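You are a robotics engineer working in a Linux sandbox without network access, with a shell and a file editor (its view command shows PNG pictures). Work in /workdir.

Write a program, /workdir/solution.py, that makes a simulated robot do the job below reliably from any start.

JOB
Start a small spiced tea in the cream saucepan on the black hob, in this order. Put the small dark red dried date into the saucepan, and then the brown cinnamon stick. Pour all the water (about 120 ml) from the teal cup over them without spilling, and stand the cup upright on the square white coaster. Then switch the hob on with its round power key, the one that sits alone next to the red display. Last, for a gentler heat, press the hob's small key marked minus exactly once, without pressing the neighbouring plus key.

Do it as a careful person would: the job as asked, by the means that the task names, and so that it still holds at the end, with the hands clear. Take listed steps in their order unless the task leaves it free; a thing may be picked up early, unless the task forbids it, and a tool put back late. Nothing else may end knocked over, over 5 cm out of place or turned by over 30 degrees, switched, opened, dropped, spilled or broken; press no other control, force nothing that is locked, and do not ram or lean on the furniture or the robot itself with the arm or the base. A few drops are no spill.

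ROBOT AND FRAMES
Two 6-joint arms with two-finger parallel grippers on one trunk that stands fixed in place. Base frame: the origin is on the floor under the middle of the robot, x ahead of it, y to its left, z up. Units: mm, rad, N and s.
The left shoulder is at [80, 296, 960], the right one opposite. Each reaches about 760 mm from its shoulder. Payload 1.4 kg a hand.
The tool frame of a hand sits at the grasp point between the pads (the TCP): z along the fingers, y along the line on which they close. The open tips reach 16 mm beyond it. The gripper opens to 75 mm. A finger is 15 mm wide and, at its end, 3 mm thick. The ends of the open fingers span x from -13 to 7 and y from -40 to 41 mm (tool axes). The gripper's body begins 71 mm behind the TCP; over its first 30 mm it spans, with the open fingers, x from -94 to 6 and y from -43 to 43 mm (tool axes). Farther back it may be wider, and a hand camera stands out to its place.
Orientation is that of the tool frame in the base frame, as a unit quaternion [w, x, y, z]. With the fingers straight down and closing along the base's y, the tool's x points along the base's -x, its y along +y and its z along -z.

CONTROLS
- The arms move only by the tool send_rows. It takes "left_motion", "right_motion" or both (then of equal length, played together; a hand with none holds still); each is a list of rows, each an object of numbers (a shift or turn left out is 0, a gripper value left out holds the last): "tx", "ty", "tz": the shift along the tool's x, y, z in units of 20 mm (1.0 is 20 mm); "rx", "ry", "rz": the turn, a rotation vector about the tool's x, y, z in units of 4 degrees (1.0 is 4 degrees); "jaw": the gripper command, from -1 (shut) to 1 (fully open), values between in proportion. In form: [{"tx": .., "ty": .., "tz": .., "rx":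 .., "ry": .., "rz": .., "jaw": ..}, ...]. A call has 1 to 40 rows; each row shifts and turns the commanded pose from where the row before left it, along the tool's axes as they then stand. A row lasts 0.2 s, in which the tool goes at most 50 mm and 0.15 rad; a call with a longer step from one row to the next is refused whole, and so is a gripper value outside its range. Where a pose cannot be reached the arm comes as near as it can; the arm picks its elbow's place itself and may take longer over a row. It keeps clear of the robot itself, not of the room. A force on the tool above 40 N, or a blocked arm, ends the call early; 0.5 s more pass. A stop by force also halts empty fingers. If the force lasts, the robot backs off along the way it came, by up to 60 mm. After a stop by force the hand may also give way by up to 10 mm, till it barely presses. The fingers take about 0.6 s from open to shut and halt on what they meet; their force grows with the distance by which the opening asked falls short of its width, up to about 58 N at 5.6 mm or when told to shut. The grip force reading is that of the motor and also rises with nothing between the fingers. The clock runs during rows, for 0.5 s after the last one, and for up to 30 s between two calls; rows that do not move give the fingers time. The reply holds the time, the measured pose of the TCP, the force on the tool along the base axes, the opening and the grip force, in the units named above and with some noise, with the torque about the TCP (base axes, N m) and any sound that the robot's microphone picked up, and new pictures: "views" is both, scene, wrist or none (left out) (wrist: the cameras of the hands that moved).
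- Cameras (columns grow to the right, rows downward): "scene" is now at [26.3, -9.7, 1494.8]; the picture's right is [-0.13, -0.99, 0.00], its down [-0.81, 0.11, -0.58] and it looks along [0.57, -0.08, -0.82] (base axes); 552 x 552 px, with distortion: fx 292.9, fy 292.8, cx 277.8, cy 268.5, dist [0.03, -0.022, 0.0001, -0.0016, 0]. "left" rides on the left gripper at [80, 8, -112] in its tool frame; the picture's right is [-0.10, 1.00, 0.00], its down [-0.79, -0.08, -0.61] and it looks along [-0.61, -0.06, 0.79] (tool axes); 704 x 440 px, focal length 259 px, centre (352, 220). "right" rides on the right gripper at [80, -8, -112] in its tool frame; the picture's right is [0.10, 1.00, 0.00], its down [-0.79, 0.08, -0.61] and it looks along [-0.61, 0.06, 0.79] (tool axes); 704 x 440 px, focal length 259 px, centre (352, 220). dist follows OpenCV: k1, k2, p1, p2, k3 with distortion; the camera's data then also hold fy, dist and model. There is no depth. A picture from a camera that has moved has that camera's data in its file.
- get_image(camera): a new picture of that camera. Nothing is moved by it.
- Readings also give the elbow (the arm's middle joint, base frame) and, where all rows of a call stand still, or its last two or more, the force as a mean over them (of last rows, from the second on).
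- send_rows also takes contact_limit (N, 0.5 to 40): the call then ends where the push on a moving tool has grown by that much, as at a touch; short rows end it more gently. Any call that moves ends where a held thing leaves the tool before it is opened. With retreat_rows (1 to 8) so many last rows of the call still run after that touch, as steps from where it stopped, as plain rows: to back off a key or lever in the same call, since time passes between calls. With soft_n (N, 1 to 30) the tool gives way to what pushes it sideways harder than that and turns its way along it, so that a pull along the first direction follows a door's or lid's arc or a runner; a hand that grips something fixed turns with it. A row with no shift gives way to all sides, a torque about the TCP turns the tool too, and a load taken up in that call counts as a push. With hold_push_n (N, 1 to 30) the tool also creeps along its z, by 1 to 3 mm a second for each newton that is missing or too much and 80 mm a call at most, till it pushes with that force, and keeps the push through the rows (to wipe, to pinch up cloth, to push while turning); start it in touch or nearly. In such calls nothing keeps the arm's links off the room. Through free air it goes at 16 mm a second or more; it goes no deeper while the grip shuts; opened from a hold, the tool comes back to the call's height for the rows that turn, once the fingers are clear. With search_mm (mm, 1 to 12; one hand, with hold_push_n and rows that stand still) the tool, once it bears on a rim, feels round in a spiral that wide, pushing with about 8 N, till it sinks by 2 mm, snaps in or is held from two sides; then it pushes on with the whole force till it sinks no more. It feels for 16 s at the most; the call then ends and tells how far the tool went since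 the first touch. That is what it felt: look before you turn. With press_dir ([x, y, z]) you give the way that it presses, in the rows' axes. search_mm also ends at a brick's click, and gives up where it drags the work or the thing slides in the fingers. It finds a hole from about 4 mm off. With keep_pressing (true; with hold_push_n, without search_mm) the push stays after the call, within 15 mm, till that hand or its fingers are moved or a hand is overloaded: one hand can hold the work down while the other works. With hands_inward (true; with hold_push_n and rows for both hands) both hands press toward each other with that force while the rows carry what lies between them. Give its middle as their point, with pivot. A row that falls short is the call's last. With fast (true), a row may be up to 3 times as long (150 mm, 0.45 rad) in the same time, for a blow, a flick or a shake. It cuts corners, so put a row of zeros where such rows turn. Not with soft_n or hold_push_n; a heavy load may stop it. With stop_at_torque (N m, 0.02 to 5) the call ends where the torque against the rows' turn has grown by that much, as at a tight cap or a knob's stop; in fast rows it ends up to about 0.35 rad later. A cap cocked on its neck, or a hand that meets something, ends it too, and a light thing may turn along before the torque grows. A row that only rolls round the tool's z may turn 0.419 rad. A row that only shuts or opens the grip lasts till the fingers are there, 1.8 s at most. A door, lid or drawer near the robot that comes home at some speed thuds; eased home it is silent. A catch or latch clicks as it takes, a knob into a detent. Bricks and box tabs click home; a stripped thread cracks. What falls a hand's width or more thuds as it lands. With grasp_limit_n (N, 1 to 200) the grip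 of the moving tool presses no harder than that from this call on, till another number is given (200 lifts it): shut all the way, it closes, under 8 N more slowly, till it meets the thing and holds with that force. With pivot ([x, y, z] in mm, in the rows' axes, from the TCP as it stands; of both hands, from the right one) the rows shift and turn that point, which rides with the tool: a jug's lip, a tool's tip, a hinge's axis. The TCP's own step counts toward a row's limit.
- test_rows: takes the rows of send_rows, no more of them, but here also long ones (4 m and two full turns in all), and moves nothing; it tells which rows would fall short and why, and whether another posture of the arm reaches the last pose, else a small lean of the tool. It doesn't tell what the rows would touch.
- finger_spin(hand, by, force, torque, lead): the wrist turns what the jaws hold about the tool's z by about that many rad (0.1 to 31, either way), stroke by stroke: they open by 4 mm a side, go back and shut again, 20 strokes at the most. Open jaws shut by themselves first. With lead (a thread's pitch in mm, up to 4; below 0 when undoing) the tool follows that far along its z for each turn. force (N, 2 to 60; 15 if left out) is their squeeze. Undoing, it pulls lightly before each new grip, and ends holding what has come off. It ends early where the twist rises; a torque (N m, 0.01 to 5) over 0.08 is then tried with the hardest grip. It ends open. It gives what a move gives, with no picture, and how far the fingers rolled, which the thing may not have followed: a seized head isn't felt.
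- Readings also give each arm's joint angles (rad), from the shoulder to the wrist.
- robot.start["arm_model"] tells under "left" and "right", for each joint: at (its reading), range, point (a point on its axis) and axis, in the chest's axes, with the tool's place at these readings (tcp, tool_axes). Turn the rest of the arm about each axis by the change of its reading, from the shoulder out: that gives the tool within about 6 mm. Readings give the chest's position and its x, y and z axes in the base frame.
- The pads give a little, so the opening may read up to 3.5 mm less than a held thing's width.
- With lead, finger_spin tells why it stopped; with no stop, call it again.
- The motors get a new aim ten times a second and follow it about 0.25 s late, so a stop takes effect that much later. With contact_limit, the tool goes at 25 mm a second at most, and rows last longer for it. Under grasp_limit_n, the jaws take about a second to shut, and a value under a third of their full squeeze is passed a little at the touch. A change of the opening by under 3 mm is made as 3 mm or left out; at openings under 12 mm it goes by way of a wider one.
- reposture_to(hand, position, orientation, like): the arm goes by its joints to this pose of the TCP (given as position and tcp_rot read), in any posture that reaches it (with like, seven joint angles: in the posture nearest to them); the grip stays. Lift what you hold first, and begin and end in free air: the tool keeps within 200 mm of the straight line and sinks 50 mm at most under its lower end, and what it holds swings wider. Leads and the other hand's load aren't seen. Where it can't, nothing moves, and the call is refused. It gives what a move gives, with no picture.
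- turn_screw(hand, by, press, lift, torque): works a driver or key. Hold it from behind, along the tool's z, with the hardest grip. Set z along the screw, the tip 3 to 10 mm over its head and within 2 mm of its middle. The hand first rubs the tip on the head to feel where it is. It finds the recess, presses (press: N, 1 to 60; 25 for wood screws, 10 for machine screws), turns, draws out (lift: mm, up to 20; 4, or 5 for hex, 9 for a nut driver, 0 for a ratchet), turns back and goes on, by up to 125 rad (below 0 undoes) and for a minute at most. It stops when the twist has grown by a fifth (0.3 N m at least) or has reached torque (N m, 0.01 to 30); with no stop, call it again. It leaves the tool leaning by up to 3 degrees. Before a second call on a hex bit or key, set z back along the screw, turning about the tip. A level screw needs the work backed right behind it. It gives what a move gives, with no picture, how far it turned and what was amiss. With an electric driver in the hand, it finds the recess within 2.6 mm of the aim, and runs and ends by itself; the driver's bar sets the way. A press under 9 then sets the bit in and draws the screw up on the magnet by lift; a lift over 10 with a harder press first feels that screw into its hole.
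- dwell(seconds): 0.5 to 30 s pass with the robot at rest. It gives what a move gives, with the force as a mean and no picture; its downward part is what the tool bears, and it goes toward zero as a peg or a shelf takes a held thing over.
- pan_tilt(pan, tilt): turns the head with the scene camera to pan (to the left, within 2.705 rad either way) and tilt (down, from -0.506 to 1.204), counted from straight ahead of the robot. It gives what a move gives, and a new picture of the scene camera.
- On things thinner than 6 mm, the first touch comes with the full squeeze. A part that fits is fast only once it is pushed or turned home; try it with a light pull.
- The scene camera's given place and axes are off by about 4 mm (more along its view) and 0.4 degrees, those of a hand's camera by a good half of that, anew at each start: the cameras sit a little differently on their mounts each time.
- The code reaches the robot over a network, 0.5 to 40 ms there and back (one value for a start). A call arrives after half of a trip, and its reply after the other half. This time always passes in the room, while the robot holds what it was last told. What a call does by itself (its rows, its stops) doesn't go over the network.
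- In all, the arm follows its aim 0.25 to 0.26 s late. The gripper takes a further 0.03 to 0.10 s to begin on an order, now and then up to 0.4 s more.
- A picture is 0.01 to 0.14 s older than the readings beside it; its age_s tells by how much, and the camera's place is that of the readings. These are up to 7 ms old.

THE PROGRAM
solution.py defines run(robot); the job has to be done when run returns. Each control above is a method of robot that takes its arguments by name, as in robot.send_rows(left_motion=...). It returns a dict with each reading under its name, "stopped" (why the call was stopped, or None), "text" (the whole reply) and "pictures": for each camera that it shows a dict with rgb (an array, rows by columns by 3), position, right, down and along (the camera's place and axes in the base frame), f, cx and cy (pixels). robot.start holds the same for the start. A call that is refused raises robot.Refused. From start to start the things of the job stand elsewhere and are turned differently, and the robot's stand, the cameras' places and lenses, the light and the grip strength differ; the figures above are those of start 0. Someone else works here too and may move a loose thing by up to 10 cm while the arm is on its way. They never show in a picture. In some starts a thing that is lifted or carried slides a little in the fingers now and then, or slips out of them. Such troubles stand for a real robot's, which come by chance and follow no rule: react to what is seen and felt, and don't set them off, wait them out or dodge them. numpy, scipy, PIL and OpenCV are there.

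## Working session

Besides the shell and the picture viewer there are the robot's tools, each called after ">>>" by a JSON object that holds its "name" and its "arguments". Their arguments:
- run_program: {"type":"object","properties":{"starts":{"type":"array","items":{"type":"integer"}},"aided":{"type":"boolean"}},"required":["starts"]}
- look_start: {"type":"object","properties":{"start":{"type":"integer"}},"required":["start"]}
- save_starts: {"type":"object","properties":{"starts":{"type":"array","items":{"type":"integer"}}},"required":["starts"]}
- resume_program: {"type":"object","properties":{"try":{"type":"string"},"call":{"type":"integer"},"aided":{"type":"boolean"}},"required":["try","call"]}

Start 0 reads:
time_s: 0.0
left_position: [389.7, 223.3, 886.1]
left_tcp_rot: [0.005, 0.0, 1.0, 0.002]
left_ft_force: [0.3, 0.3, 0.0]
left_ft_torque: [-0.03, 0.03, 0.01]
left_gripper_width: 75.1
left_grip_force: 0.0
left_joint angles: [0.204, 0.457, 0.0, 1.634, 1.04, 1.576, 0.204]
left_elbow: [194.0, 272.1, 1197.0]
right_position: [396.0, -302.4, 884.3]
right_tcp_rot: [-0.002, -0.001, 1.0, -0.002]
right_ft_force: [0.4, 0.3, 0.9]
right_ft_torque: [-0.01, -0.03, 0.02]
right_gripper_width: 75.1
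right_grip_force: 0.1
right_joint angles: [-0.005, 0.466, 0.0, 1.632, 1.047, 1.574, -0.005]
right_elbow: [199.1, -300.9, 1196.0]
chest position: [-0.1, 0.1, 960.1]
chest axes: [[1.0, 0.0, 0.0], [0.0, 1.0, 0.0], [0.0, 0.0, 1.0]]
head pan, tilt: [-0.134, 0.956]
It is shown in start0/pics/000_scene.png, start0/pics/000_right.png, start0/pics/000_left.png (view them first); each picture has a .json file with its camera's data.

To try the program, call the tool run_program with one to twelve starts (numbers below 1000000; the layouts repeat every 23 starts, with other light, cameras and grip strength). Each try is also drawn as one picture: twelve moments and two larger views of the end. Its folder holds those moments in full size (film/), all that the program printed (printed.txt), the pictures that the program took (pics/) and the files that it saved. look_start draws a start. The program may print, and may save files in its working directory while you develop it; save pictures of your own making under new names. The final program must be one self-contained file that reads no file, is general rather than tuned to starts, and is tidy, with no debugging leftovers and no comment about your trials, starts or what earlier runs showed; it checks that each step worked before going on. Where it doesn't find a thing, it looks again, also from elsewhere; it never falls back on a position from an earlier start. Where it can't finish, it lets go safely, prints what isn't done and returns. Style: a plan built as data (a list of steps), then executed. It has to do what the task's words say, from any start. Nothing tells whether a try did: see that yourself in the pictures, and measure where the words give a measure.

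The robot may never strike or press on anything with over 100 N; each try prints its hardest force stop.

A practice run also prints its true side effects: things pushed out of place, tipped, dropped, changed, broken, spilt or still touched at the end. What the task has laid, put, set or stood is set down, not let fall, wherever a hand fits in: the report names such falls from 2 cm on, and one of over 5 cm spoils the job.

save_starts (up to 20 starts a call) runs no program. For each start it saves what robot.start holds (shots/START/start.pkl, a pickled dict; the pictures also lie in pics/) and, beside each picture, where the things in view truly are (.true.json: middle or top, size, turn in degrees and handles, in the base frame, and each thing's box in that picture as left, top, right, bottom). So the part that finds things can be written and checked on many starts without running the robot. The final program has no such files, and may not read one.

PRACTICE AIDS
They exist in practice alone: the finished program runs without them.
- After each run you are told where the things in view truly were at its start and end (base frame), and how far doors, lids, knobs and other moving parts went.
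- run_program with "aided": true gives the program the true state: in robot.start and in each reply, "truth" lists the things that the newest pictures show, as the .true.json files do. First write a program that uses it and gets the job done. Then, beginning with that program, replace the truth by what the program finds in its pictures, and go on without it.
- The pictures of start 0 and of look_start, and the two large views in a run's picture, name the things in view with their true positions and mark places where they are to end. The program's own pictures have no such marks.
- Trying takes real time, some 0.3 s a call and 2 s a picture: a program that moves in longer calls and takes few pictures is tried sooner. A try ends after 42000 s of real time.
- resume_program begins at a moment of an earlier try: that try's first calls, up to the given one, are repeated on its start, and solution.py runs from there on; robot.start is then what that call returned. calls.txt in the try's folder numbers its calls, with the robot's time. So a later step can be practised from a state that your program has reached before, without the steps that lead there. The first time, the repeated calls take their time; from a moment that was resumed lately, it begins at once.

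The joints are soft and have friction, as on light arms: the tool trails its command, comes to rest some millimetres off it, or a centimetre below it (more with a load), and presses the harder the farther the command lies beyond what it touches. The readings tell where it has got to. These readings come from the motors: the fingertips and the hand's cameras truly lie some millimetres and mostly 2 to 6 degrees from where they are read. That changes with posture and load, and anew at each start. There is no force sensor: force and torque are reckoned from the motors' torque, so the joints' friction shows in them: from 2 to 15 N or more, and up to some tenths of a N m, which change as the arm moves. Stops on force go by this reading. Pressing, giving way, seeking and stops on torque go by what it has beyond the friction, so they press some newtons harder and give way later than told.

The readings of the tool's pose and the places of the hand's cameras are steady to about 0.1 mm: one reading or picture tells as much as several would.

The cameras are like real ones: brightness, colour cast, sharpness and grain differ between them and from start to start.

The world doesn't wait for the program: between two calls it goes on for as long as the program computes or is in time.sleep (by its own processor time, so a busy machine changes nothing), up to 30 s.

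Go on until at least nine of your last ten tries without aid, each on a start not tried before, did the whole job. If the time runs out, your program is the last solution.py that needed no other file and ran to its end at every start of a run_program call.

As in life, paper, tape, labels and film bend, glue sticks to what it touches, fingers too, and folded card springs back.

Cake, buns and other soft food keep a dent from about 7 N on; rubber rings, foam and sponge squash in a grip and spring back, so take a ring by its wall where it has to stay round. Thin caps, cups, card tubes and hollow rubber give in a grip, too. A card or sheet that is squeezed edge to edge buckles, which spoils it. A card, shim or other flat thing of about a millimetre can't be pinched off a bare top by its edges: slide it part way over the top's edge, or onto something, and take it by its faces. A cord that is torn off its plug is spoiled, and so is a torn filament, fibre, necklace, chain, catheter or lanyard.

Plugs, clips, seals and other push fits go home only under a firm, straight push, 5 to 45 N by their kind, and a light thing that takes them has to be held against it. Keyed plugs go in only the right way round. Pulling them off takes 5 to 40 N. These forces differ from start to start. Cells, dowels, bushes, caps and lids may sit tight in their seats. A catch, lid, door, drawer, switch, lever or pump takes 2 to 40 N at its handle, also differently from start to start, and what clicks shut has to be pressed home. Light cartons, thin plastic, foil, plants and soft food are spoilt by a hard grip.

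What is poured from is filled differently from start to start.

```bash
cd /workdir; ls -laR . | head -50; cat start0/pics/*.json; nproc; python3 -V; pip list 2>/dev/null
```

```text
.:
total 16
drwxr-xr-x  4 agent agent 4096 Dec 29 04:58 .
drwxr-xr-x 22 root  root  4096 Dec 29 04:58 ..
drwxr-xr-x  2 agent agent 4096 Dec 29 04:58 pics
drwxr-xr-x  3 agent agent 4096 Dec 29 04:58 start0

./pics:
total 8
drwxr-xr-x 2 agent agent 4096 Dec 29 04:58 .
drwxr-xr-x 4 agent agent 4096 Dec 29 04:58 ..

./start0:
total 12
drwxr-xr-x 3 agent agent 4096 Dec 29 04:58 .
drwxr-xr-x 4 agent agent 4096 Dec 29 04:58 ..
drwxr-xr-x 2 agent agent 4096 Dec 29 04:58 pics

./start0/pics:
total 1312
drwxr-xr-x 2 agent agent   4096 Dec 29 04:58 .
drwxr-xr-x 3 agent agent   4096 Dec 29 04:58 ..
-rw-r--r-- 1 agent agent    195 Jan  1  1970 000_left.json
-rw-r--r-- 1 agent agent 428959 Jan  1  1970 000_left.png
-rw-r--r-- 1 agent agent    195 Jan  1  1970 000_right.json
-rw-r--r-- 1 agent agent 387502 Jan  1  1970 000_right.png
-rw-r--r-- 1 agent agent    268 Jan  1  1970 000_scene.json
-rw-r--r-- 1 agent agent 503806 Jan  1  1970 000_scene.png
{"position": [308.2, 230.2, 996.1], "right": [0.0966, 0.9953, 0.0035], "down": [0.781, -0.0779, 0.6195], "along": [0.6169, -0.0571, -0.7849], "f": 259.1, "cx": 352.0, "cy": 220.0, "age_s": 0.076}{"position": [317.2, -310.2, 996.6], "right": [-0.0993, 0.995, -0.0036], "down": [0.7888, 0.081, 0.6093], "along": [0.6067, 0.0576, -0.7928], "f": 259.1, "cx": 352.0, "cy": 220.0, "age_s": 0.076}{"position": [26.3, -9.7, 1494.8], "right": [-0.1337, -0.991, 0.0], "down": [-0.8101, 0.1093, -0.576], "along": [0.5708, -0.077, -0.8175], "f": 292.9, "cx": 277.8, "cy": 268.5, "fy": 292.8, "dist": [0.03, -0.022, 0.0001, -0.0016, 0], "model": "radial", "age_s": 0.086}2
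Python 3.13.15
```

View /workdir/start0/pics/000_scene.png

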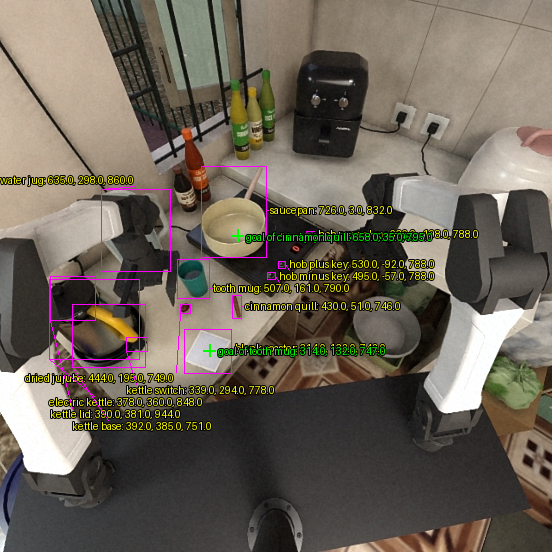

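View /workdir/start0/pics/000_right.png

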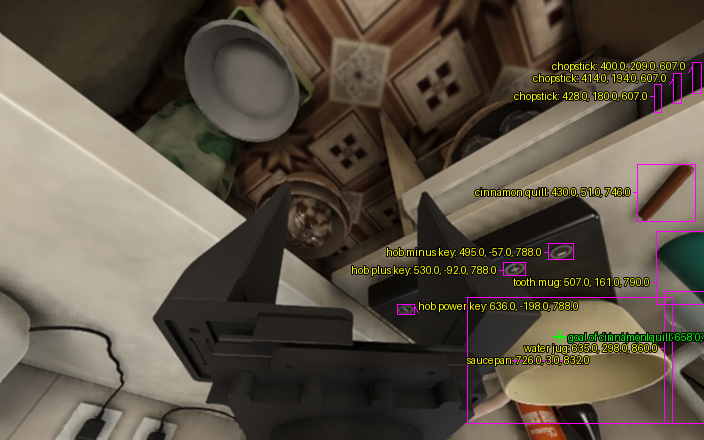

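View /workdir/start0/pics/000_left.png

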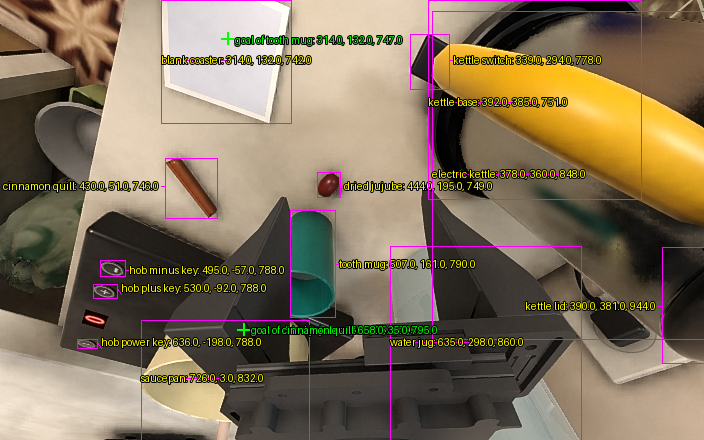

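>>> {"name": "save_starts", "arguments": {"starts": [0,1,2,3,4,5,6,7,8,9,10,11,12,13,14,15,16,17,18,19]}}

```text
shots/0: start.pkl, pics/000_scene.true.json, pics/000_right.true.json, pics/000_left.true.json
shots/1: start.pkl, pics/000_scene.true.json, pics/000_right.true.json, pics/000_left.true.json
shots/2: start.pkl, pics/000_scene.true.json, pics/000_right.true.json, pics/000_left.true.json
shots/3: start.pkl, pics/000_scene.true.json, pics/000_right.true.json, pics/000_left.true.json
shots/4: start.pkl, pics/000_scene.true.json, pics/000_right.true.json, pics/000_left.true.json
shots/5: start.pkl, pics/000_scene.true.json, pics/000_right.true.json, pics/000_left.true.json
shots/6: start.pkl, pics/000_scene.true.json, pics/000_right.true.json, pics/000_left.true.json
shots/7: start.pkl, pics/000_scene.true.json, pics/000_right.true.json, pics/000_left.true.json
shots/8: start.pkl, pics/000_scene.true.json, pics/000_right.true.json, pics/000_left.true.json
shots/9: start.pkl, pics/000_scene.true.json, pics/000_right.true.json, pics/000_left.true.json
shots/10: start.pkl, pics/000_scene.true.json, pics/000_right.true.json, pics/000_left.true.json
shots/11: start.pkl, pics/000_scene.true.json, pics/000_right.true.json, pics/000_left.true.json
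shots/12: start.pkl, pics/000_scene.true.json, pics/000_right.true.json, pics/000_left.true.json
shots/13: start.pkl, pics/000_scene.true.json, pics/000_right.true.json, pics/000_left.true.json
shots/14: start.pkl, pics/000_scene.true.json, pics/000_right.true.json, pics/000_left.true.json
shots/15: start.pkl, pics/000_scene.true.json, pics/000_right.true.json, pics/000_left.true.json
shots/16: start.pkl, pics/000_scene.true.json, pics/000_right.true.json, pics/000_left.true.json
shots/17: start.pkl, pics/000_scene.true.json, pics/000_right.true.json, pics/000_left.true.json
shots/18: start.pkl, pics/000_scene.true.json, pics/000_right.true.json, pics/000_left.true.json
shots/19: start.pkl, pics/000_scene.true.json, pics/000_right.true.json, pics/000_left.true.json
```

```bash
cd /workdir; ls -R shots/0; cat shots/0/pics/000_scene.true.json; python3 -c "
import pickle
d=pickle.load(open('shots/0/start.pkl','rb'))
for k,v in d.items():
    if k=='pictures':
        for c,p in v.items(): print(c,{a:(b if a!='rgb' else b.shape) for a,b in p.items()})
    else: print(k,v)
import cv2,scipy,numpy,PIL
print(cv2.__version__,scipy.__version__,numpy.__version__)
"; python3 -c "import matplotlib"; python3 -c "import sklearn"; python3 -c "import torch"; free -g
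```

```text
shots/0:
pics
start.pkl

shots/0/pics:
000_left.json
000_left.png
000_left.true.json
000_right.json
000_right.png
000_right.true.json
000_scene.json
000_scene.png
000_scene.true.json
{"time_s": 0.0, "things": [{"name": "dried jujube", "centre": [444.0, 195.0, 749.0], "size": [21.0, 29.0, 18.0], "yaw": -135.0, "tilt": 0, "foot_top_z": [740.0, 758.0], "box": [180, 304, 190, 313]}, {"name": "saucepan", "centre": [726.0, 3.0, 832.0], "size": [341.0, 190.0, 88.0], "yaw": -25.0, "tilt": 0, "foot_top_z": [788.0, 876.0], "handles": [[825.0, -43.0, 861.0]], "box": [201, 166, 266, 257]}, {"name": "cinnamon quill", "centre": [430.0, 51.0, 746.0], "size": [12.0, 70.0, 12.0], "yaw": -81.0, "tilt": 0, "foot_top_z": [740.0, 752.0], "box": [232, 295, 241, 318]}, {"name": "tooth mug", "centre": [507.0, 161.0, 790.0], "size": [70.0, 67.0, 100.0], "yaw": 138.0, "tilt": 0, "foot_top_z": [740.0, 840.0], "box": [177, 259, 209, 298]}, {"name": "blank coaster", "centre": [314.0, 132.0, 742.0], "size": [90.0, 90.0, 4.0], "yaw": 63.0, "tilt": 0, "foot_top_z": [740.0, 744.0], "box": [184, 329, 231, 373]}, {"name": "hob power key", "centre": [636.0, -198.0, 788.0], "handles": [[636.0, -198.0, 790.0]], "moves": "slides", "axis": [0.0, 0.0, -1.0], "now": -0.0, "shut_open": [0.0, 2.0], "box": [306, 231, 314, 237]}, {"name": "hob minus key", "centre": [495.0, -57.0, 788.0], "handles": [[495.0, -57.0, 790.0]], "moves": "slides", "axis": [0.0, 0.0, -1.0], "now": -0.0, "shut_open": [0.0, 2.0], "box": [267, 272, 275, 279]}, {"name": "hob plus key", "centre": [530.0, -92.0, 788.0], "handles": [[530.0, -92.0, 790.0]], "moves": "slides", "axis": [0.0, 0.0, -1.0], "now": -0.0, "shut_open": [0.0, 2.0], "box": [278, 261, 285, 268]}, {"name": "kettle switch", "centre": [339.0, 294.0, 778.0], "handles":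 [[337.0, 289.0, 782.0]], "moves": "turns", "axis": [0.87, -0.5, 0.0], "pivot": [359.0, 327.0, 778.0], "now": 0.0, "shut_open": [0.0, 14.0], "box": [126, 337, 147, 351]}, {"name": "electric kettle", "centre": [378.0, 360.0, 848.0], "size": [199.0, 140.0, 185.0], "yaw": -120.0, "tilt": 0, "foot_top_z": [756.0, 941.0], "handles": [[336.0, 288.0, 871.0]], "box": [49, 279, 139, 359]}, {"name": "kettle lid", "centre": [390.0, 381.0, 944.0], "handles": [[398.0, 395.0, 967.0]], "moves": "turns", "axis": [0.87, -0.5, 0.0], "pivot": [365.0, 337.0, 944.0], "now": -0.0, "shut_open": [0.0, 82.0], "box": [50, 276, 95, 320]}, {"name": "kettle base", "centre": [392.0, 385.0, 751.0], "size": [170.0, 170.0, 23.0], "yaw": -120.0, "tilt": 0, "foot_top_z": [740.0, 763.0], "box": [72, 304, 145, 367]}, {"name": "water jug", "centre": [635.0, 298.0, 860.0], "size": [185.0, 127.0, 240.0], "yaw": -45.0, "tilt": 0, "foot_top_z": [740.0, 980.0], "handles": [[693.0, 240.0, 885.0]], "box": [101, 189, 170, 271]}, {"name": "chopstick", "centre": [400.0, 209.0, 607.0], "size": [240.0, 7.0, 7.0], "yaw": 45.0, "tilt": 0, "foot_top_z": [604.0, 611.0]}, {"name": "chopstick", "centre": [414.0, 194.0, 607.0], "size": [240.0, 7.0, 7.0], "yaw": 45.0, "tilt": 0, "foot_top_z": [604.0, 611.0]}, {"name": "chopstick", "centre": [428.0, 180.0, 607.0], "size": [240.0, 7.0, 7.0], "yaw": 45.0, "tilt": 0, "foot_top_z": [604.0, 611.0]}]}stopped None
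text time_s: 0.0
left_position: [389.7, 223.3, 886.1]
left_tcp_rot: [0.005, 0.0, 1.0, 0.002]
left_ft_force: [0.3, 0.3, 0.0]
left_ft_torque: [-0.03, 0.03, 0.01]
left_gripper_width: 75.1
left_grip_force: 0.0
left_joint angles: [0.204, 0.457, 0.0, 1.634, 1.04, 1.576, 0.204]
left_elbow: [194.0, 272.1, 1197.0]
right_position: [396.0, -302.4, 884.3]
right_tcp_rot: [-0.002, -0.001, 1.0, -0.002]
right_ft_force: [0.4, 0.3, 0.9]
right_ft_torque: [-0.01, -0.03, 0.02]
right_gripper_width: 75.1
right_grip_force: 0.1
right_joint angles: [-0.005, 0.466, 0.0, 1.632, 1.047, 1.574, -0.005]
right_elbow: [199.1, -300.9, 1196.0]
chest position: [-0.1, 0.1, 960.1]
chest axes: [[1.0, 0.0, 0.0], [0.0, 1.0, 0.0], [0.0, 0.0, 1.0]]
head pan, tilt: [-0.134, 0.956]
time_s 0.0
left_position [389.7, 223.3, 886.1]
left_tcp_rot [0.005, 0.0, 1.0, 0.002]
left_ft_force [0.3, 0.3, 0.0]
left_ft_torque [-0.03, 0.03, 0.01]
left_gripper_width 75.1
left_grip_force 0.0
left_joint angles [0.204, 0.457, 0.0, 1.634, 1.04, 1.576, 0.204]
left_elbow [194.0, 272.1, 1197.0]
right_position [396.0, -302.4, 884.3]
right_tcp_rot [-0.002, -0.001, 1.0, -0.002]
right_ft_force [0.4, 0.3, 0.9]
right_ft_torque [-0.01, -0.03, 0.02]
right_gripper_width 75.1
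right_grip_force 0.1
right_joint angles [-0.005, 0.466, 0.0, 1.632, 1.047, 1.574, -0.005]
right_elbow [199.1, -300.9, 1196.0]
chest position [-0.1, 0.1, 960.1]
chest axes [[1.0, 0.0, 0.0], [0.0, 1.0, 0.0], [0.0, 0.0, 1.0]]
head pan, tilt [-0.134, 0.956]
scene {'position': array([  26.3,   -9.7, 1494.8]), 'right': array([-0.1337, -0.991 ,  0.    ]), 'down': array([-0.8101,  0.1093, -0.576 ]), 'along': array([ 0.5708, -0.077 , -0.8175]), 'f': 292.9, 'cx': 277.8, 'cy': 268.5, 'fy': 292.8, 'dist': array([ 0.03  , -0.022 ,  0.0001, -0.0016,  0.    ]), 'model': 'radial', 'age_s': 0.086, 'rgb': (552, 552, 3)}
right {'position': array([ 317.2, -310.2,  996.6]), 'right': array([-0.0993,  0.995 , -0.0036]), 'down': array([0.7888, 0.081 , 0.6093]), 'along': array([ 0.6067,  0.0576, -0.7928]), 'f': 259.1, 'cx': 352.0, 'cy': 220.0, 'age_s': 0.076, 'rgb': (440, 704, 3)}
left {'position': array([308.2, 230.2, 996.1]), 'right': array([0.0966, 0.9953, 0.0035]), 'down': array([ 0.781 , -0.0779,  0.6195]), 'along': array([ 0.6169, -0.0571, -0.7849]), 'f': 259.1, 'cx': 352.0, 'cy': 220.0, 'age_s': 0.076, 'rgb': (440, 704, 3)}
arm_model {'left': {'at': [0.20438, 0.45797, 0.0, 1.63398, 1.04022, 1.57551, 0.2049], 'range': [[-2.58309, 3.01942], [-1.53589, 2.05949], [0.0, 0.0], [0.03491, 3.05433], [-1.53589, 1.53589], [0.03491, 3.10669], [-2.05949, 2.05949]], 'point': [[60.0, 300.0, -40.9], [79.6, 295.9, 0.0], [79.6, 295.9, 0.0], [193.9, 272.2, 236.8], [431.2, 223.1, 166.8], [470.6, 214.9, 93.2], [432.2, 223.0, 57.5]], 'axis': [[0.0, 0.0, -1.0], [0.2029, 0.9792, 0.0], [0.0, 0.0, 0.0], [0.2029, 0.9792, 0.0], [0.2029, 0.9792, 0.0], [0.9792, -0.2029, 0.0094], [-0.0101, -0.0028, 0.9999]], 'slides': [False, False, False, False, False, False, False], 'tcp': [389.6, 223.4, -73.9], 'tool_axes': [[-1.0,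 -0.0005, -0.0102], [-0.0006, 1.0, 0.0028], [0.0101, 0.0028, -0.9999]]}, 'right': {'at': [-0.00471, 0.466, 0.0, 1.63136, 1.0472, 1.57464, -0.00576], 'range': [[-2.58309, 3.01942], [-1.53589, 2.05949], [0.0, 0.0], [0.03491, 3.05433], [-1.53589, 1.53589], [0.03491, 3.10669], [-2.05949, 2.05949]], 'point': [[60.0, -300.0, -40.9], [80.0, -300.1, 0.0], [80.0, -300.1, 0.0], [198.6, -300.6, 235.9], [440.6, -301.7, 164.6], [479.9, -302.0, 90.5], [440.3, -301.9, 55.3]], 'axis': [[0.0, 0.0, 1.0], [0.0047, 1.0, 0.0], [0.0, 0.0, 0.0], [0.0047, 1.0, 0.0], [0.0047, 1.0, 0.0], [-1.0, 0.0047, 0.0029], [-0.0029, -0.0037, -1.0]], 'slides': [False, False, False, False, False, False, False], 'tcp': [395.9, -302.4, -75.6], 'tool_axes': [[-1.0, -0.001, 0.0029], [-0.0011, 1.0, -0.0037], [-0.0029, -0.0037, -1.0]]}}
4.12.0 1.16.1 2.3.5
               total        used        free      shared  buff/cache   available
Mem:               3           0           3           0           0           3
Swap:              0           0           0Traceback (most recent call last):
  File "<string>", line 1, in <module>
    import matplotlib
ModuleNotFoundError: No module named 'matplotlib'
Traceback (most recent call last):
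  File "<string>", line 1, in <module>
    import sklearn
ModuleNotFoundError: No module named 'sklearn'
Traceback (most recent call last):
  File "<string>", line 1, in <module>
    import torch
ModuleNotFoundError: No module named 'torch'
```

>>> {"name": "save_starts", "arguments": {"starts": [20,21,22,23,24,25,26,27,28,29,30,31,32,33,34,35,36,37,38,39]}}

```text
shots/20: start.pkl, pics/000_scene.true.json, pics/000_right.true.json, pics/000_left.true.json
shots/21: start.pkl, pics/000_scene.true.json, pics/000_right.true.json, pics/000_left.true.json
shots/22: start.pkl, pics/000_scene.true.json, pics/000_right.true.json, pics/000_left.true.json
shots/23: start.pkl, pics/000_scene.true.json, pics/000_right.true.json, pics/000_left.true.json
shots/24: start.pkl, pics/000_scene.true.json, pics/000_right.true.json, pics/000_left.true.json
shots/25: start.pkl, pics/000_scene.true.json, pics/000_right.true.json, pics/000_left.true.json
shots/26: start.pkl, pics/000_scene.true.json, pics/000_right.true.json, pics/000_left.true.json
shots/27: start.pkl, pics/000_scene.true.json, pics/000_right.true.json, pics/000_left.true.json
shots/28: start.pkl, pics/000_scene.true.json, pics/000_right.true.json, pics/000_left.true.json
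shots/29: start.pkl, pics/000_scene.true.json, pics/000_right.true.json, pics/000_left.true.json
shots/30: start.pkl, pics/000_scene.true.json, pics/000_right.true.json, pics/000_left.true.json
shots/31: start.pkl, pics/000_scene.true.json, pics/000_right.true.json, pics/000_left.true.json
shots/32: start.pkl, pics/000_scene.true.json, pics/000_right.true.json, pics/000_left.true.json
shots/33: start.pkl, pics/000_scene.true.json, pics/000_right.true.json, pics/000_left.true.json
shots/34: start.pkl, pics/000_scene.true.json, pics/000_right.true.json, pics/000_left.true.json
shots/35: start.pkl, pics/000_scene.true.json, pics/000_right.true.json, pics/000_left.true.json
shots/36: start.pkl, pics/000_scene.true.json, pics/000_right.true.json, pics/000_left.true.json
shots/37: start.pkl, pics/000_scene.true.json, pics/000_right.true.json, pics/000_left.true.json
shots/38: start.pkl, pics/000_scene.true.json, pics/000_right.true.json, pics/000_left.true.json
shots/39: start.pkl, pics/000_scene.true.json, pics/000_right.true.json, pics/000_left.true.json
```

```bash
cd /workdir; mkdir -p dev view; cat > dev/tab.py <<'E'
import json,pickle,sys
for s in range(40):
    T={}
    for c in ('scene','left','right'):
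        for t in json.load(open(f'shots/{s}/pics/000_{c}.true.json'))['things']: T.setdefault(t['name'],t)
    d=pickle.load(open(f'shots/{s}/start.pkl','rb'))
    def f(n,y=True):
        t=T.get(n)
        if not t: return n[:4]+' --'
        return '%d,%d'%tuple(t['centre'][:2])+(('/%d'%t['yaw']) if y and 'yaw' in t else '')
    print(s,'date',f('dried jujube'),'cin',f('cinnamon quill'),'cup',f('tooth mug'),'coa',f('blank coaster'),'pan',f('saucepan'),'pw',f('hob power key'),'-',f('hob minus key'),'ket',f('electric kettle'),'jug',f('water jug'),'L',[int(x) for x in d['left_position']],'R',[int(x) for x in d['right_position']], d['head pan, tilt'])
names={}
for s in range(40):
    for c in ('scene','left','right'):
        for t in json.load(open(f'shots/{s}/pics/000_{c}.true.json'))['things']:
            names.setdefault(t['name'],set()).add((tuple(t.get('size',[])),tuple(t.get('foot_top_z',[t['centre'][2]]))))
for n,v in names.items(): print(n,v)
E
python3 dev/tab.py
cat > dev/mont.py <<'E'
import sys,cv2,numpy as np
def mont(files,out,cols=3,scale=1,crop=None):
    ims=[]
    for f in files:
        im=cv2.imread(f) if isinstance(f,str) else f
        if crop: im=im[crop[1]:crop[3],crop[0]:crop[2]]
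        if scale!=1: im=cv2.resize(im,None,fx=scale,fy=scale,interpolation=cv2.INTER_CUBIC if scale>1 else cv2.INTER_AREA)
        im=im.copy()
        if isinstance(f,str): cv2.putText(im,f[-34:],(3,14),0,0.45,(0,255,255),1)
        ims.append(im)
    h=max(i.shape[0] for i in ims); w=max(i.shape[1] for i in ims)
    rows=(len(ims)+cols-1)//cols
    M=np.zeros((rows*h,cols*w,3),np.uint8)
    for k,i in enumerate(ims): M[k//cols*h:k//cols*h+i.shape[0],k%cols*w:k%cols*w+i.shape[1]]=i
    cv2.imwrite(out,M)
if __name__=='__main__':
    mont(sys.argv[4:],sys.argv[1],int(sys.argv[2]),float(sys.argv[3]))
E
python3 dev/mont.py view/a.png 3 1 shots/{0,1,2,3,4,5}/pics/000_scene.png
```

```text
0 date 444,195/-135 cin 430,51/-81 cup 507,161/138 coa 314,132/63 pan 726,3/-25 pw 636,-198 - 495,-57 ket 378,360/-120 jug 635,298/-45 L [389, 223, 886] R [396, -302, 884] [-0.134, 0.956]
1 date 463,91/-62 cin 420,-1/138 cup 511,209/107 coa 269,160/-55 pan 726,3/-25 pw 636,-198 - 495,-57 ket 378,360/-120 jug 635,298/-45 L [389, 221, 887] R [397, -302, 884] [0.089, 1.031]
2 date 496,32/-155 cin 441,7/15 cup 590,161/-108 coa 371,67/115 pan 761,-32/-25 pw 672,-233 - 530,-92 ket 413,324/-120 jug wate -- L [300, 243, 894] R [399, -299, 887] [0.134, 1.052]
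3 date 532,86/-19 cin 373,53/114 cup 483,163/84 coa 308,125/-168 pan 726,3/-25 pw 636,-198 - 495,-57 ket 378,360/-120 jug 635,298/-45 L [389, 223, 886] R [397, -303, 884] [-0.087, 0.983]
4 date 429,13/143 cin 361,28/-180 cup 537,170/-104 coa 327,167/-7 pan 761,-32/-25 pw 672,-233 - 530,-92 ket 413,324/-120 jug 671,263/-45 L [485, 198, 886] R [397, -303, 884] [0.11, 0.916]
5 date 543,100/106 cin 424,8/52 cup 514,233/113 coa 317,187/63 pan 761,39/-25 pw 672,-163 - 530,-21 ket 413,395/-120 jug wate -- L [388, 223, 886] R [397, -300, 884] [0.262, 0.913]
6 date 389,18/-157 cin 453,57/116 cup 491,209/177 coa 314,120/-72 pan 726,3/-25 pw 636,-198 - 495,-57 ket 378,360/-120 jug 635,298/-45 L [389, 218, 886] R [397, -301, 884] [-0.056, 1.08]
7 date 442,116/103 cin 387,71/48 cup 523,293/103 coa 451,204/-38 pan 726,74/-25 pw 636,-127 - 495,14 ket 378,431/-120 jug 635,369/-45 L [399, 299, 893] R [400, -297, 885] [0.099, 0.934]
8 date 352,155/-134 cin 308,90/111 cup 437,266/-54 coa 291,239/32 pan 691,39/-25 pw 601,-163 - 460,-21 ket 342,395/-120 jug 600,333/-45 L [397, 300, 887] R [394, -299, 885] [0.115, 1.007]
9 date 511,85/170 cin 323,60/-14 cup 561,182/43 coa 426,120/-154 pan 726,3/-25 pw 636,-198 - 495,-57 ket 378,360/-120 jug 635,298/-45 L [388, 224, 885] R [394, -299, 884] [-0.073, 0.967]
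10 date 460,114/52 cin 469,30/-44 cup 481,231/2 coa 350,63/-92 pan 726,3/-25 pw 636,-198 - 495,-57 ket 378,360/-120 jug 635,298/-45 L [388, 221, 886] R [397, -299, 884] [0.009, 1.025]
11 date 501,133/-171 cin 421,-29/20 cup 585,168/94 coa 368,115/5 pan 761,-32/-25 pw 672,-233 - 530,-92 ket 413,324/-120 jug 671,263/-45 L [484, 197, 883] R [397, -299, 884] [-0.201, 0.906]
12 date 412,67/64 cin 481,49/-70 cup 508,172/101 coa 301,221/-111 pan 726,3/-25 pw 636,-198 - 495,-57 ket 378,360/-120 jug 635,298/-45 L [389, 222, 886] R [396, -300, 884] [0.23, 0.908]
13 date 409,51/-38 cin 491,123/45 cup 561,194/-144 coa 303,224/64 pan 726,3/-25 pw 636,-198 - 495,-57 ket 378,360/-120 jug 635,298/-45 L [388, 223, 886] R [399, -302, 884] [-0.009, 1.047]
14 date 465,70/-16 cin 373,25/-143 cup 515,187/-44 coa 327,192/138 pan 726,3/-25 pw 636,-198 - 495,-57 ket 378,360/-120 jug 635,298/-45 L [388, 223, 886] R [397, -302, 884] [0.206, 0.984]
15 date 460,17/42 cin 461,109/-25 cup 518,198/-172 coa 321,216/174 pan 761,39/-25 pw 672,-163 - 530,-21 ket 413,395/-120 jug wate -- L [388, 220, 886] R [396, -302, 884] [0.188, 1.014]
16 date 516,52/-108 cin 462,28/-121 cup 523,146/-125 coa 389,100/136 pan 797,3/-25 pw 707,-198 - 566,-57 ket 448,360/-120 jug wate -- L [304, 298, 890] R [397, -299, 884] [0.169, 0.904]
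17 date 361,-256/-97 cin 234,-116/121 cup 378,-159/-58 coa 230,-10/4 pan 466,-461/-70 pw hob  -- - 260,-340 ket 471,37/-165 jug 610,-189/-90 L [397, 300, 885] R [397, -297, 884] [-0.62, 1.101]
18 date 419,176/-63 cin 427,65/-54 cup 501,238/-151 coa 317,157/-167 pan 726,3/-25 pw 636,-198 - 495,-57 ket 378,360/-120 jug 635,298/-45 L [388, 224, 886] R [398, -302, 884] [-0.127, 0.96]
19 date 521,118/86 cin 465,30/-76 cup 560,222/-67 coa 402,93/-114 pan 761,39/-25 pw 672,-163 - 530,-21 ket 413,395/-120 jug wate -- L [385, 225, 889] R [399, -299, 884] [-0.075, 1.026]
20 date 483,194/91 cin 387,129/-163 cup 540,256/-146 coa 319,207/10 pan 761,39/-25 pw 672,-163 - 530,-21 ket 413,395/-120 jug wate -- L [388, 223, 886] R [394, -302, 884] [0.278, 1.04]
21 date 461,236/-88 cin 459,98/134 cup 533,283/-87 coa 356,181/168 pan 726,74/-25 pw 636,-127 - 495,14 ket 378,431/-120 jug 635,369/-45 L [396, 298, 884] R [398, -297, 883] [0.194, 0.874]
22 date 518,91/-107 cin 457,128/-66 cup 544,199/9 coa 269,194/124 pan 726,3/-25 pw 636,-198 - 495,-57 ket 378,360/-120 jug 635,298/-45 L [390, 221, 886] R [394, -300, 884] [0.155, 1.049]
23 date 444,195/-135 cin 430,51/-81 cup 507,161/138 coa 314,132/63 pan 726,3/-25 pw 636,-198 - 495,-57 ket 378,360/-120 jug 635,298/-45 L [388, 222, 885] R [395, -300, 884] [-0.133, 1.044]
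24 date 463,91/-62 cin 420,-1/138 cup 511,209/107 coa 269,160/-55 pan 726,3/-25 pw 636,-198 - 495,-57 ket 378,360/-120 jug 635,298/-45 L [390, 223, 885] R [397, -300, 884] [0.227, 1.065]
25 date 496,32/-155 cin 441,7/15 cup 590,161/-108 coa 371,67/115 pan 761,-32/-25 pw 672,-233 - 530,-92 ket 413,324/-120 jug wate -- L [300, 244, 892] R [398, -299, 883] [0.021, 1.011]
26 date 532,86/-19 cin 373,53/114 cup 483,163/84 coa 308,125/-168 pan 726,3/-25 pw 636,-198 - 495,-57 ket 378,360/-120 jug 635,298/-45 L [388, 218, 886] R [397, -303, 884] [0.148, 0.944]
27 date 429,13/143 cin 361,28/-180 cup 537,170/-104 coa 327,167/-7 pan 761,-32/-25 pw 672,-233 - 530,-92 ket 413,324/-120 jug 671,263/-45 L [485, 196, 886] R [398, -301, 884] [0.213, 0.934]
28 date 543,100/106 cin 424,8/52 cup 514,233/113 coa 317,187/63 pan 761,39/-25 pw 672,-163 - 530,-21 ket 413,395/-120 jug wate -- L [388, 223, 886] R [397, -302, 884] [0.122, 0.986]
29 date 389,18/-157 cin 453,57/116 cup 491,209/177 coa 314,120/-72 pan 726,3/-25 pw 636,-198 - 495,-57 ket 378,360/-120 jug 635,298/-45 L [389, 223, 886] R [397, -301, 884] [0.042, 0.935]
30 date 442,116/103 cin 387,71/48 cup 523,293/103 coa 451,204/-38 pan 726,74/-25 pw 636,-127 - 495,14 ket 378,431/-120 jug 635,369/-45 L [400, 299, 893] R [400, -297, 885] [0.138, 0.97]
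31 date 352,155/-134 cin 308,90/111 cup 437,266/-54 coa 291,239/32 pan 691,39/-25 pw 601,-163 - 460,-21 ket 342,395/-120 jug 600,333/-45 L [398, 298, 887] R [393, -300, 884] [0.12, 1.049]
32 date 511,85/170 cin 323,60/-14 cup 561,182/43 coa 426,120/-154 pan 726,3/-25 pw 636,-198 - 495,-57 ket 378,360/-120 jug 635,298/-45 L [388, 223, 886] R [394, -302, 884] [0.08, 0.939]
33 date 460,114/52 cin 469,30/-44 cup 481,231/2 coa 350,63/-92 pan 726,3/-25 pw 636,-198 - 495,-57 ket 378,360/-120 jug 635,298/-45 L [389, 223, 887] R [397, -302, 884] [0.175, 1.026]
34 date 501,133/-171 cin 421,-29/20 cup 585,168/94 coa 368,115/5 pan 761,-32/-25 pw 672,-233 - 530,-92 ket 413,324/-120 jug 671,263/-45 L [484, 197, 884] R [397, -299, 884] [0.103, 1.042]
35 date 412,67/64 cin 481,49/-70 cup 508,172/101 coa 301,221/-111 pan 726,3/-25 pw 636,-198 - 495,-57 ket 378,360/-120 jug 635,298/-45 L [388, 221, 885] R [396, -302, 884] [0.307, 1.11]
36 date 409,51/-38 cin 491,123/45 cup 561,194/-144 coa 303,224/64 pan 726,3/-25 pw 636,-198 - 495,-57 ket 378,360/-120 jug 635,298/-45 L [387, 224, 885] R [399, -303, 884] [0.11, 0.951]
37 date 465,70/-16 cin 373,25/-143 cup 515,187/-44 coa 327,192/138 pan 726,3/-25 pw 636,-198 - 495,-57 ket 378,360/-120 jug 635,298/-45 L [388, 221, 886] R [397, -302, 884] [0.173, 1.035]
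38 date 460,17/42 cin 461,109/-25 cup 518,198/-172 coa 321,216/174 pan 761,39/-25 pw 672,-163 - 530,-21 ket 413,395/-120 jug wate -- L [388, 223, 886] R [397, -302, 884] [0.222, 1.035]
39 date 516,52/-108 cin 462,28/-121 cup 523,146/-125 coa 389,100/136 pan 797,3/-25 pw 707,-198 - 566,-57 ket 448,360/-120 jug wate -- L [302, 300, 889] R [397, -300, 884] [0.014, 0.976]
dried jujube {((21.0, 29.0, 18.0), (740.0, 758.0))}
saucepan {((341.0, 190.0, 88.0), (788.0, 876.0))}
cinnamon quill {((12.0, 70.0, 12.0), (740.0, 752.0))}
tooth mug {((70.0, 67.0, 100.0), (740.0, 840.0))}
blank coaster {((90.0, 90.0, 4.0), (740.0, 744.0))}
hob power key {((), (788.0,))}
hob minus key {((), (788.0,))}
hob plus key {((), (788.0,))}
kettle switch {((), (778.0,))}
electric kettle {((199.0, 140.0, 185.0), (756.0, 941.0))}
kettle lid {((), (944.0,))}
kettle base {((170.0, 170.0, 23.0), (740.0, 763.0))}
water jug {((185.0, 127.0, 240.0), (740.0, 980.0))}
chopstick {((240.0, 7.0, 7.0), (604.0, 611.0))}
spoon {((160.0, 34.0, 10.0), (604.0, 614.0))}
kitchen desk cutlery tray {((), (609.0,))}
kettle base cord {((), (760.0,))}
kettle base plug {((34.0, 36.0, 43.0), (822.0, 858.0))}
induction hob {((290.0, 350.0, 48.0), (740.0, 788.0))}
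soy sauce bottle {((60.0, 60.0, 170.0), (740.0, 910.0))}
induction hob cord {((), (1014.0,))}
fish sauce bottle {((60.0, 60.0, 260.0), (740.0, 1000.0))}
```

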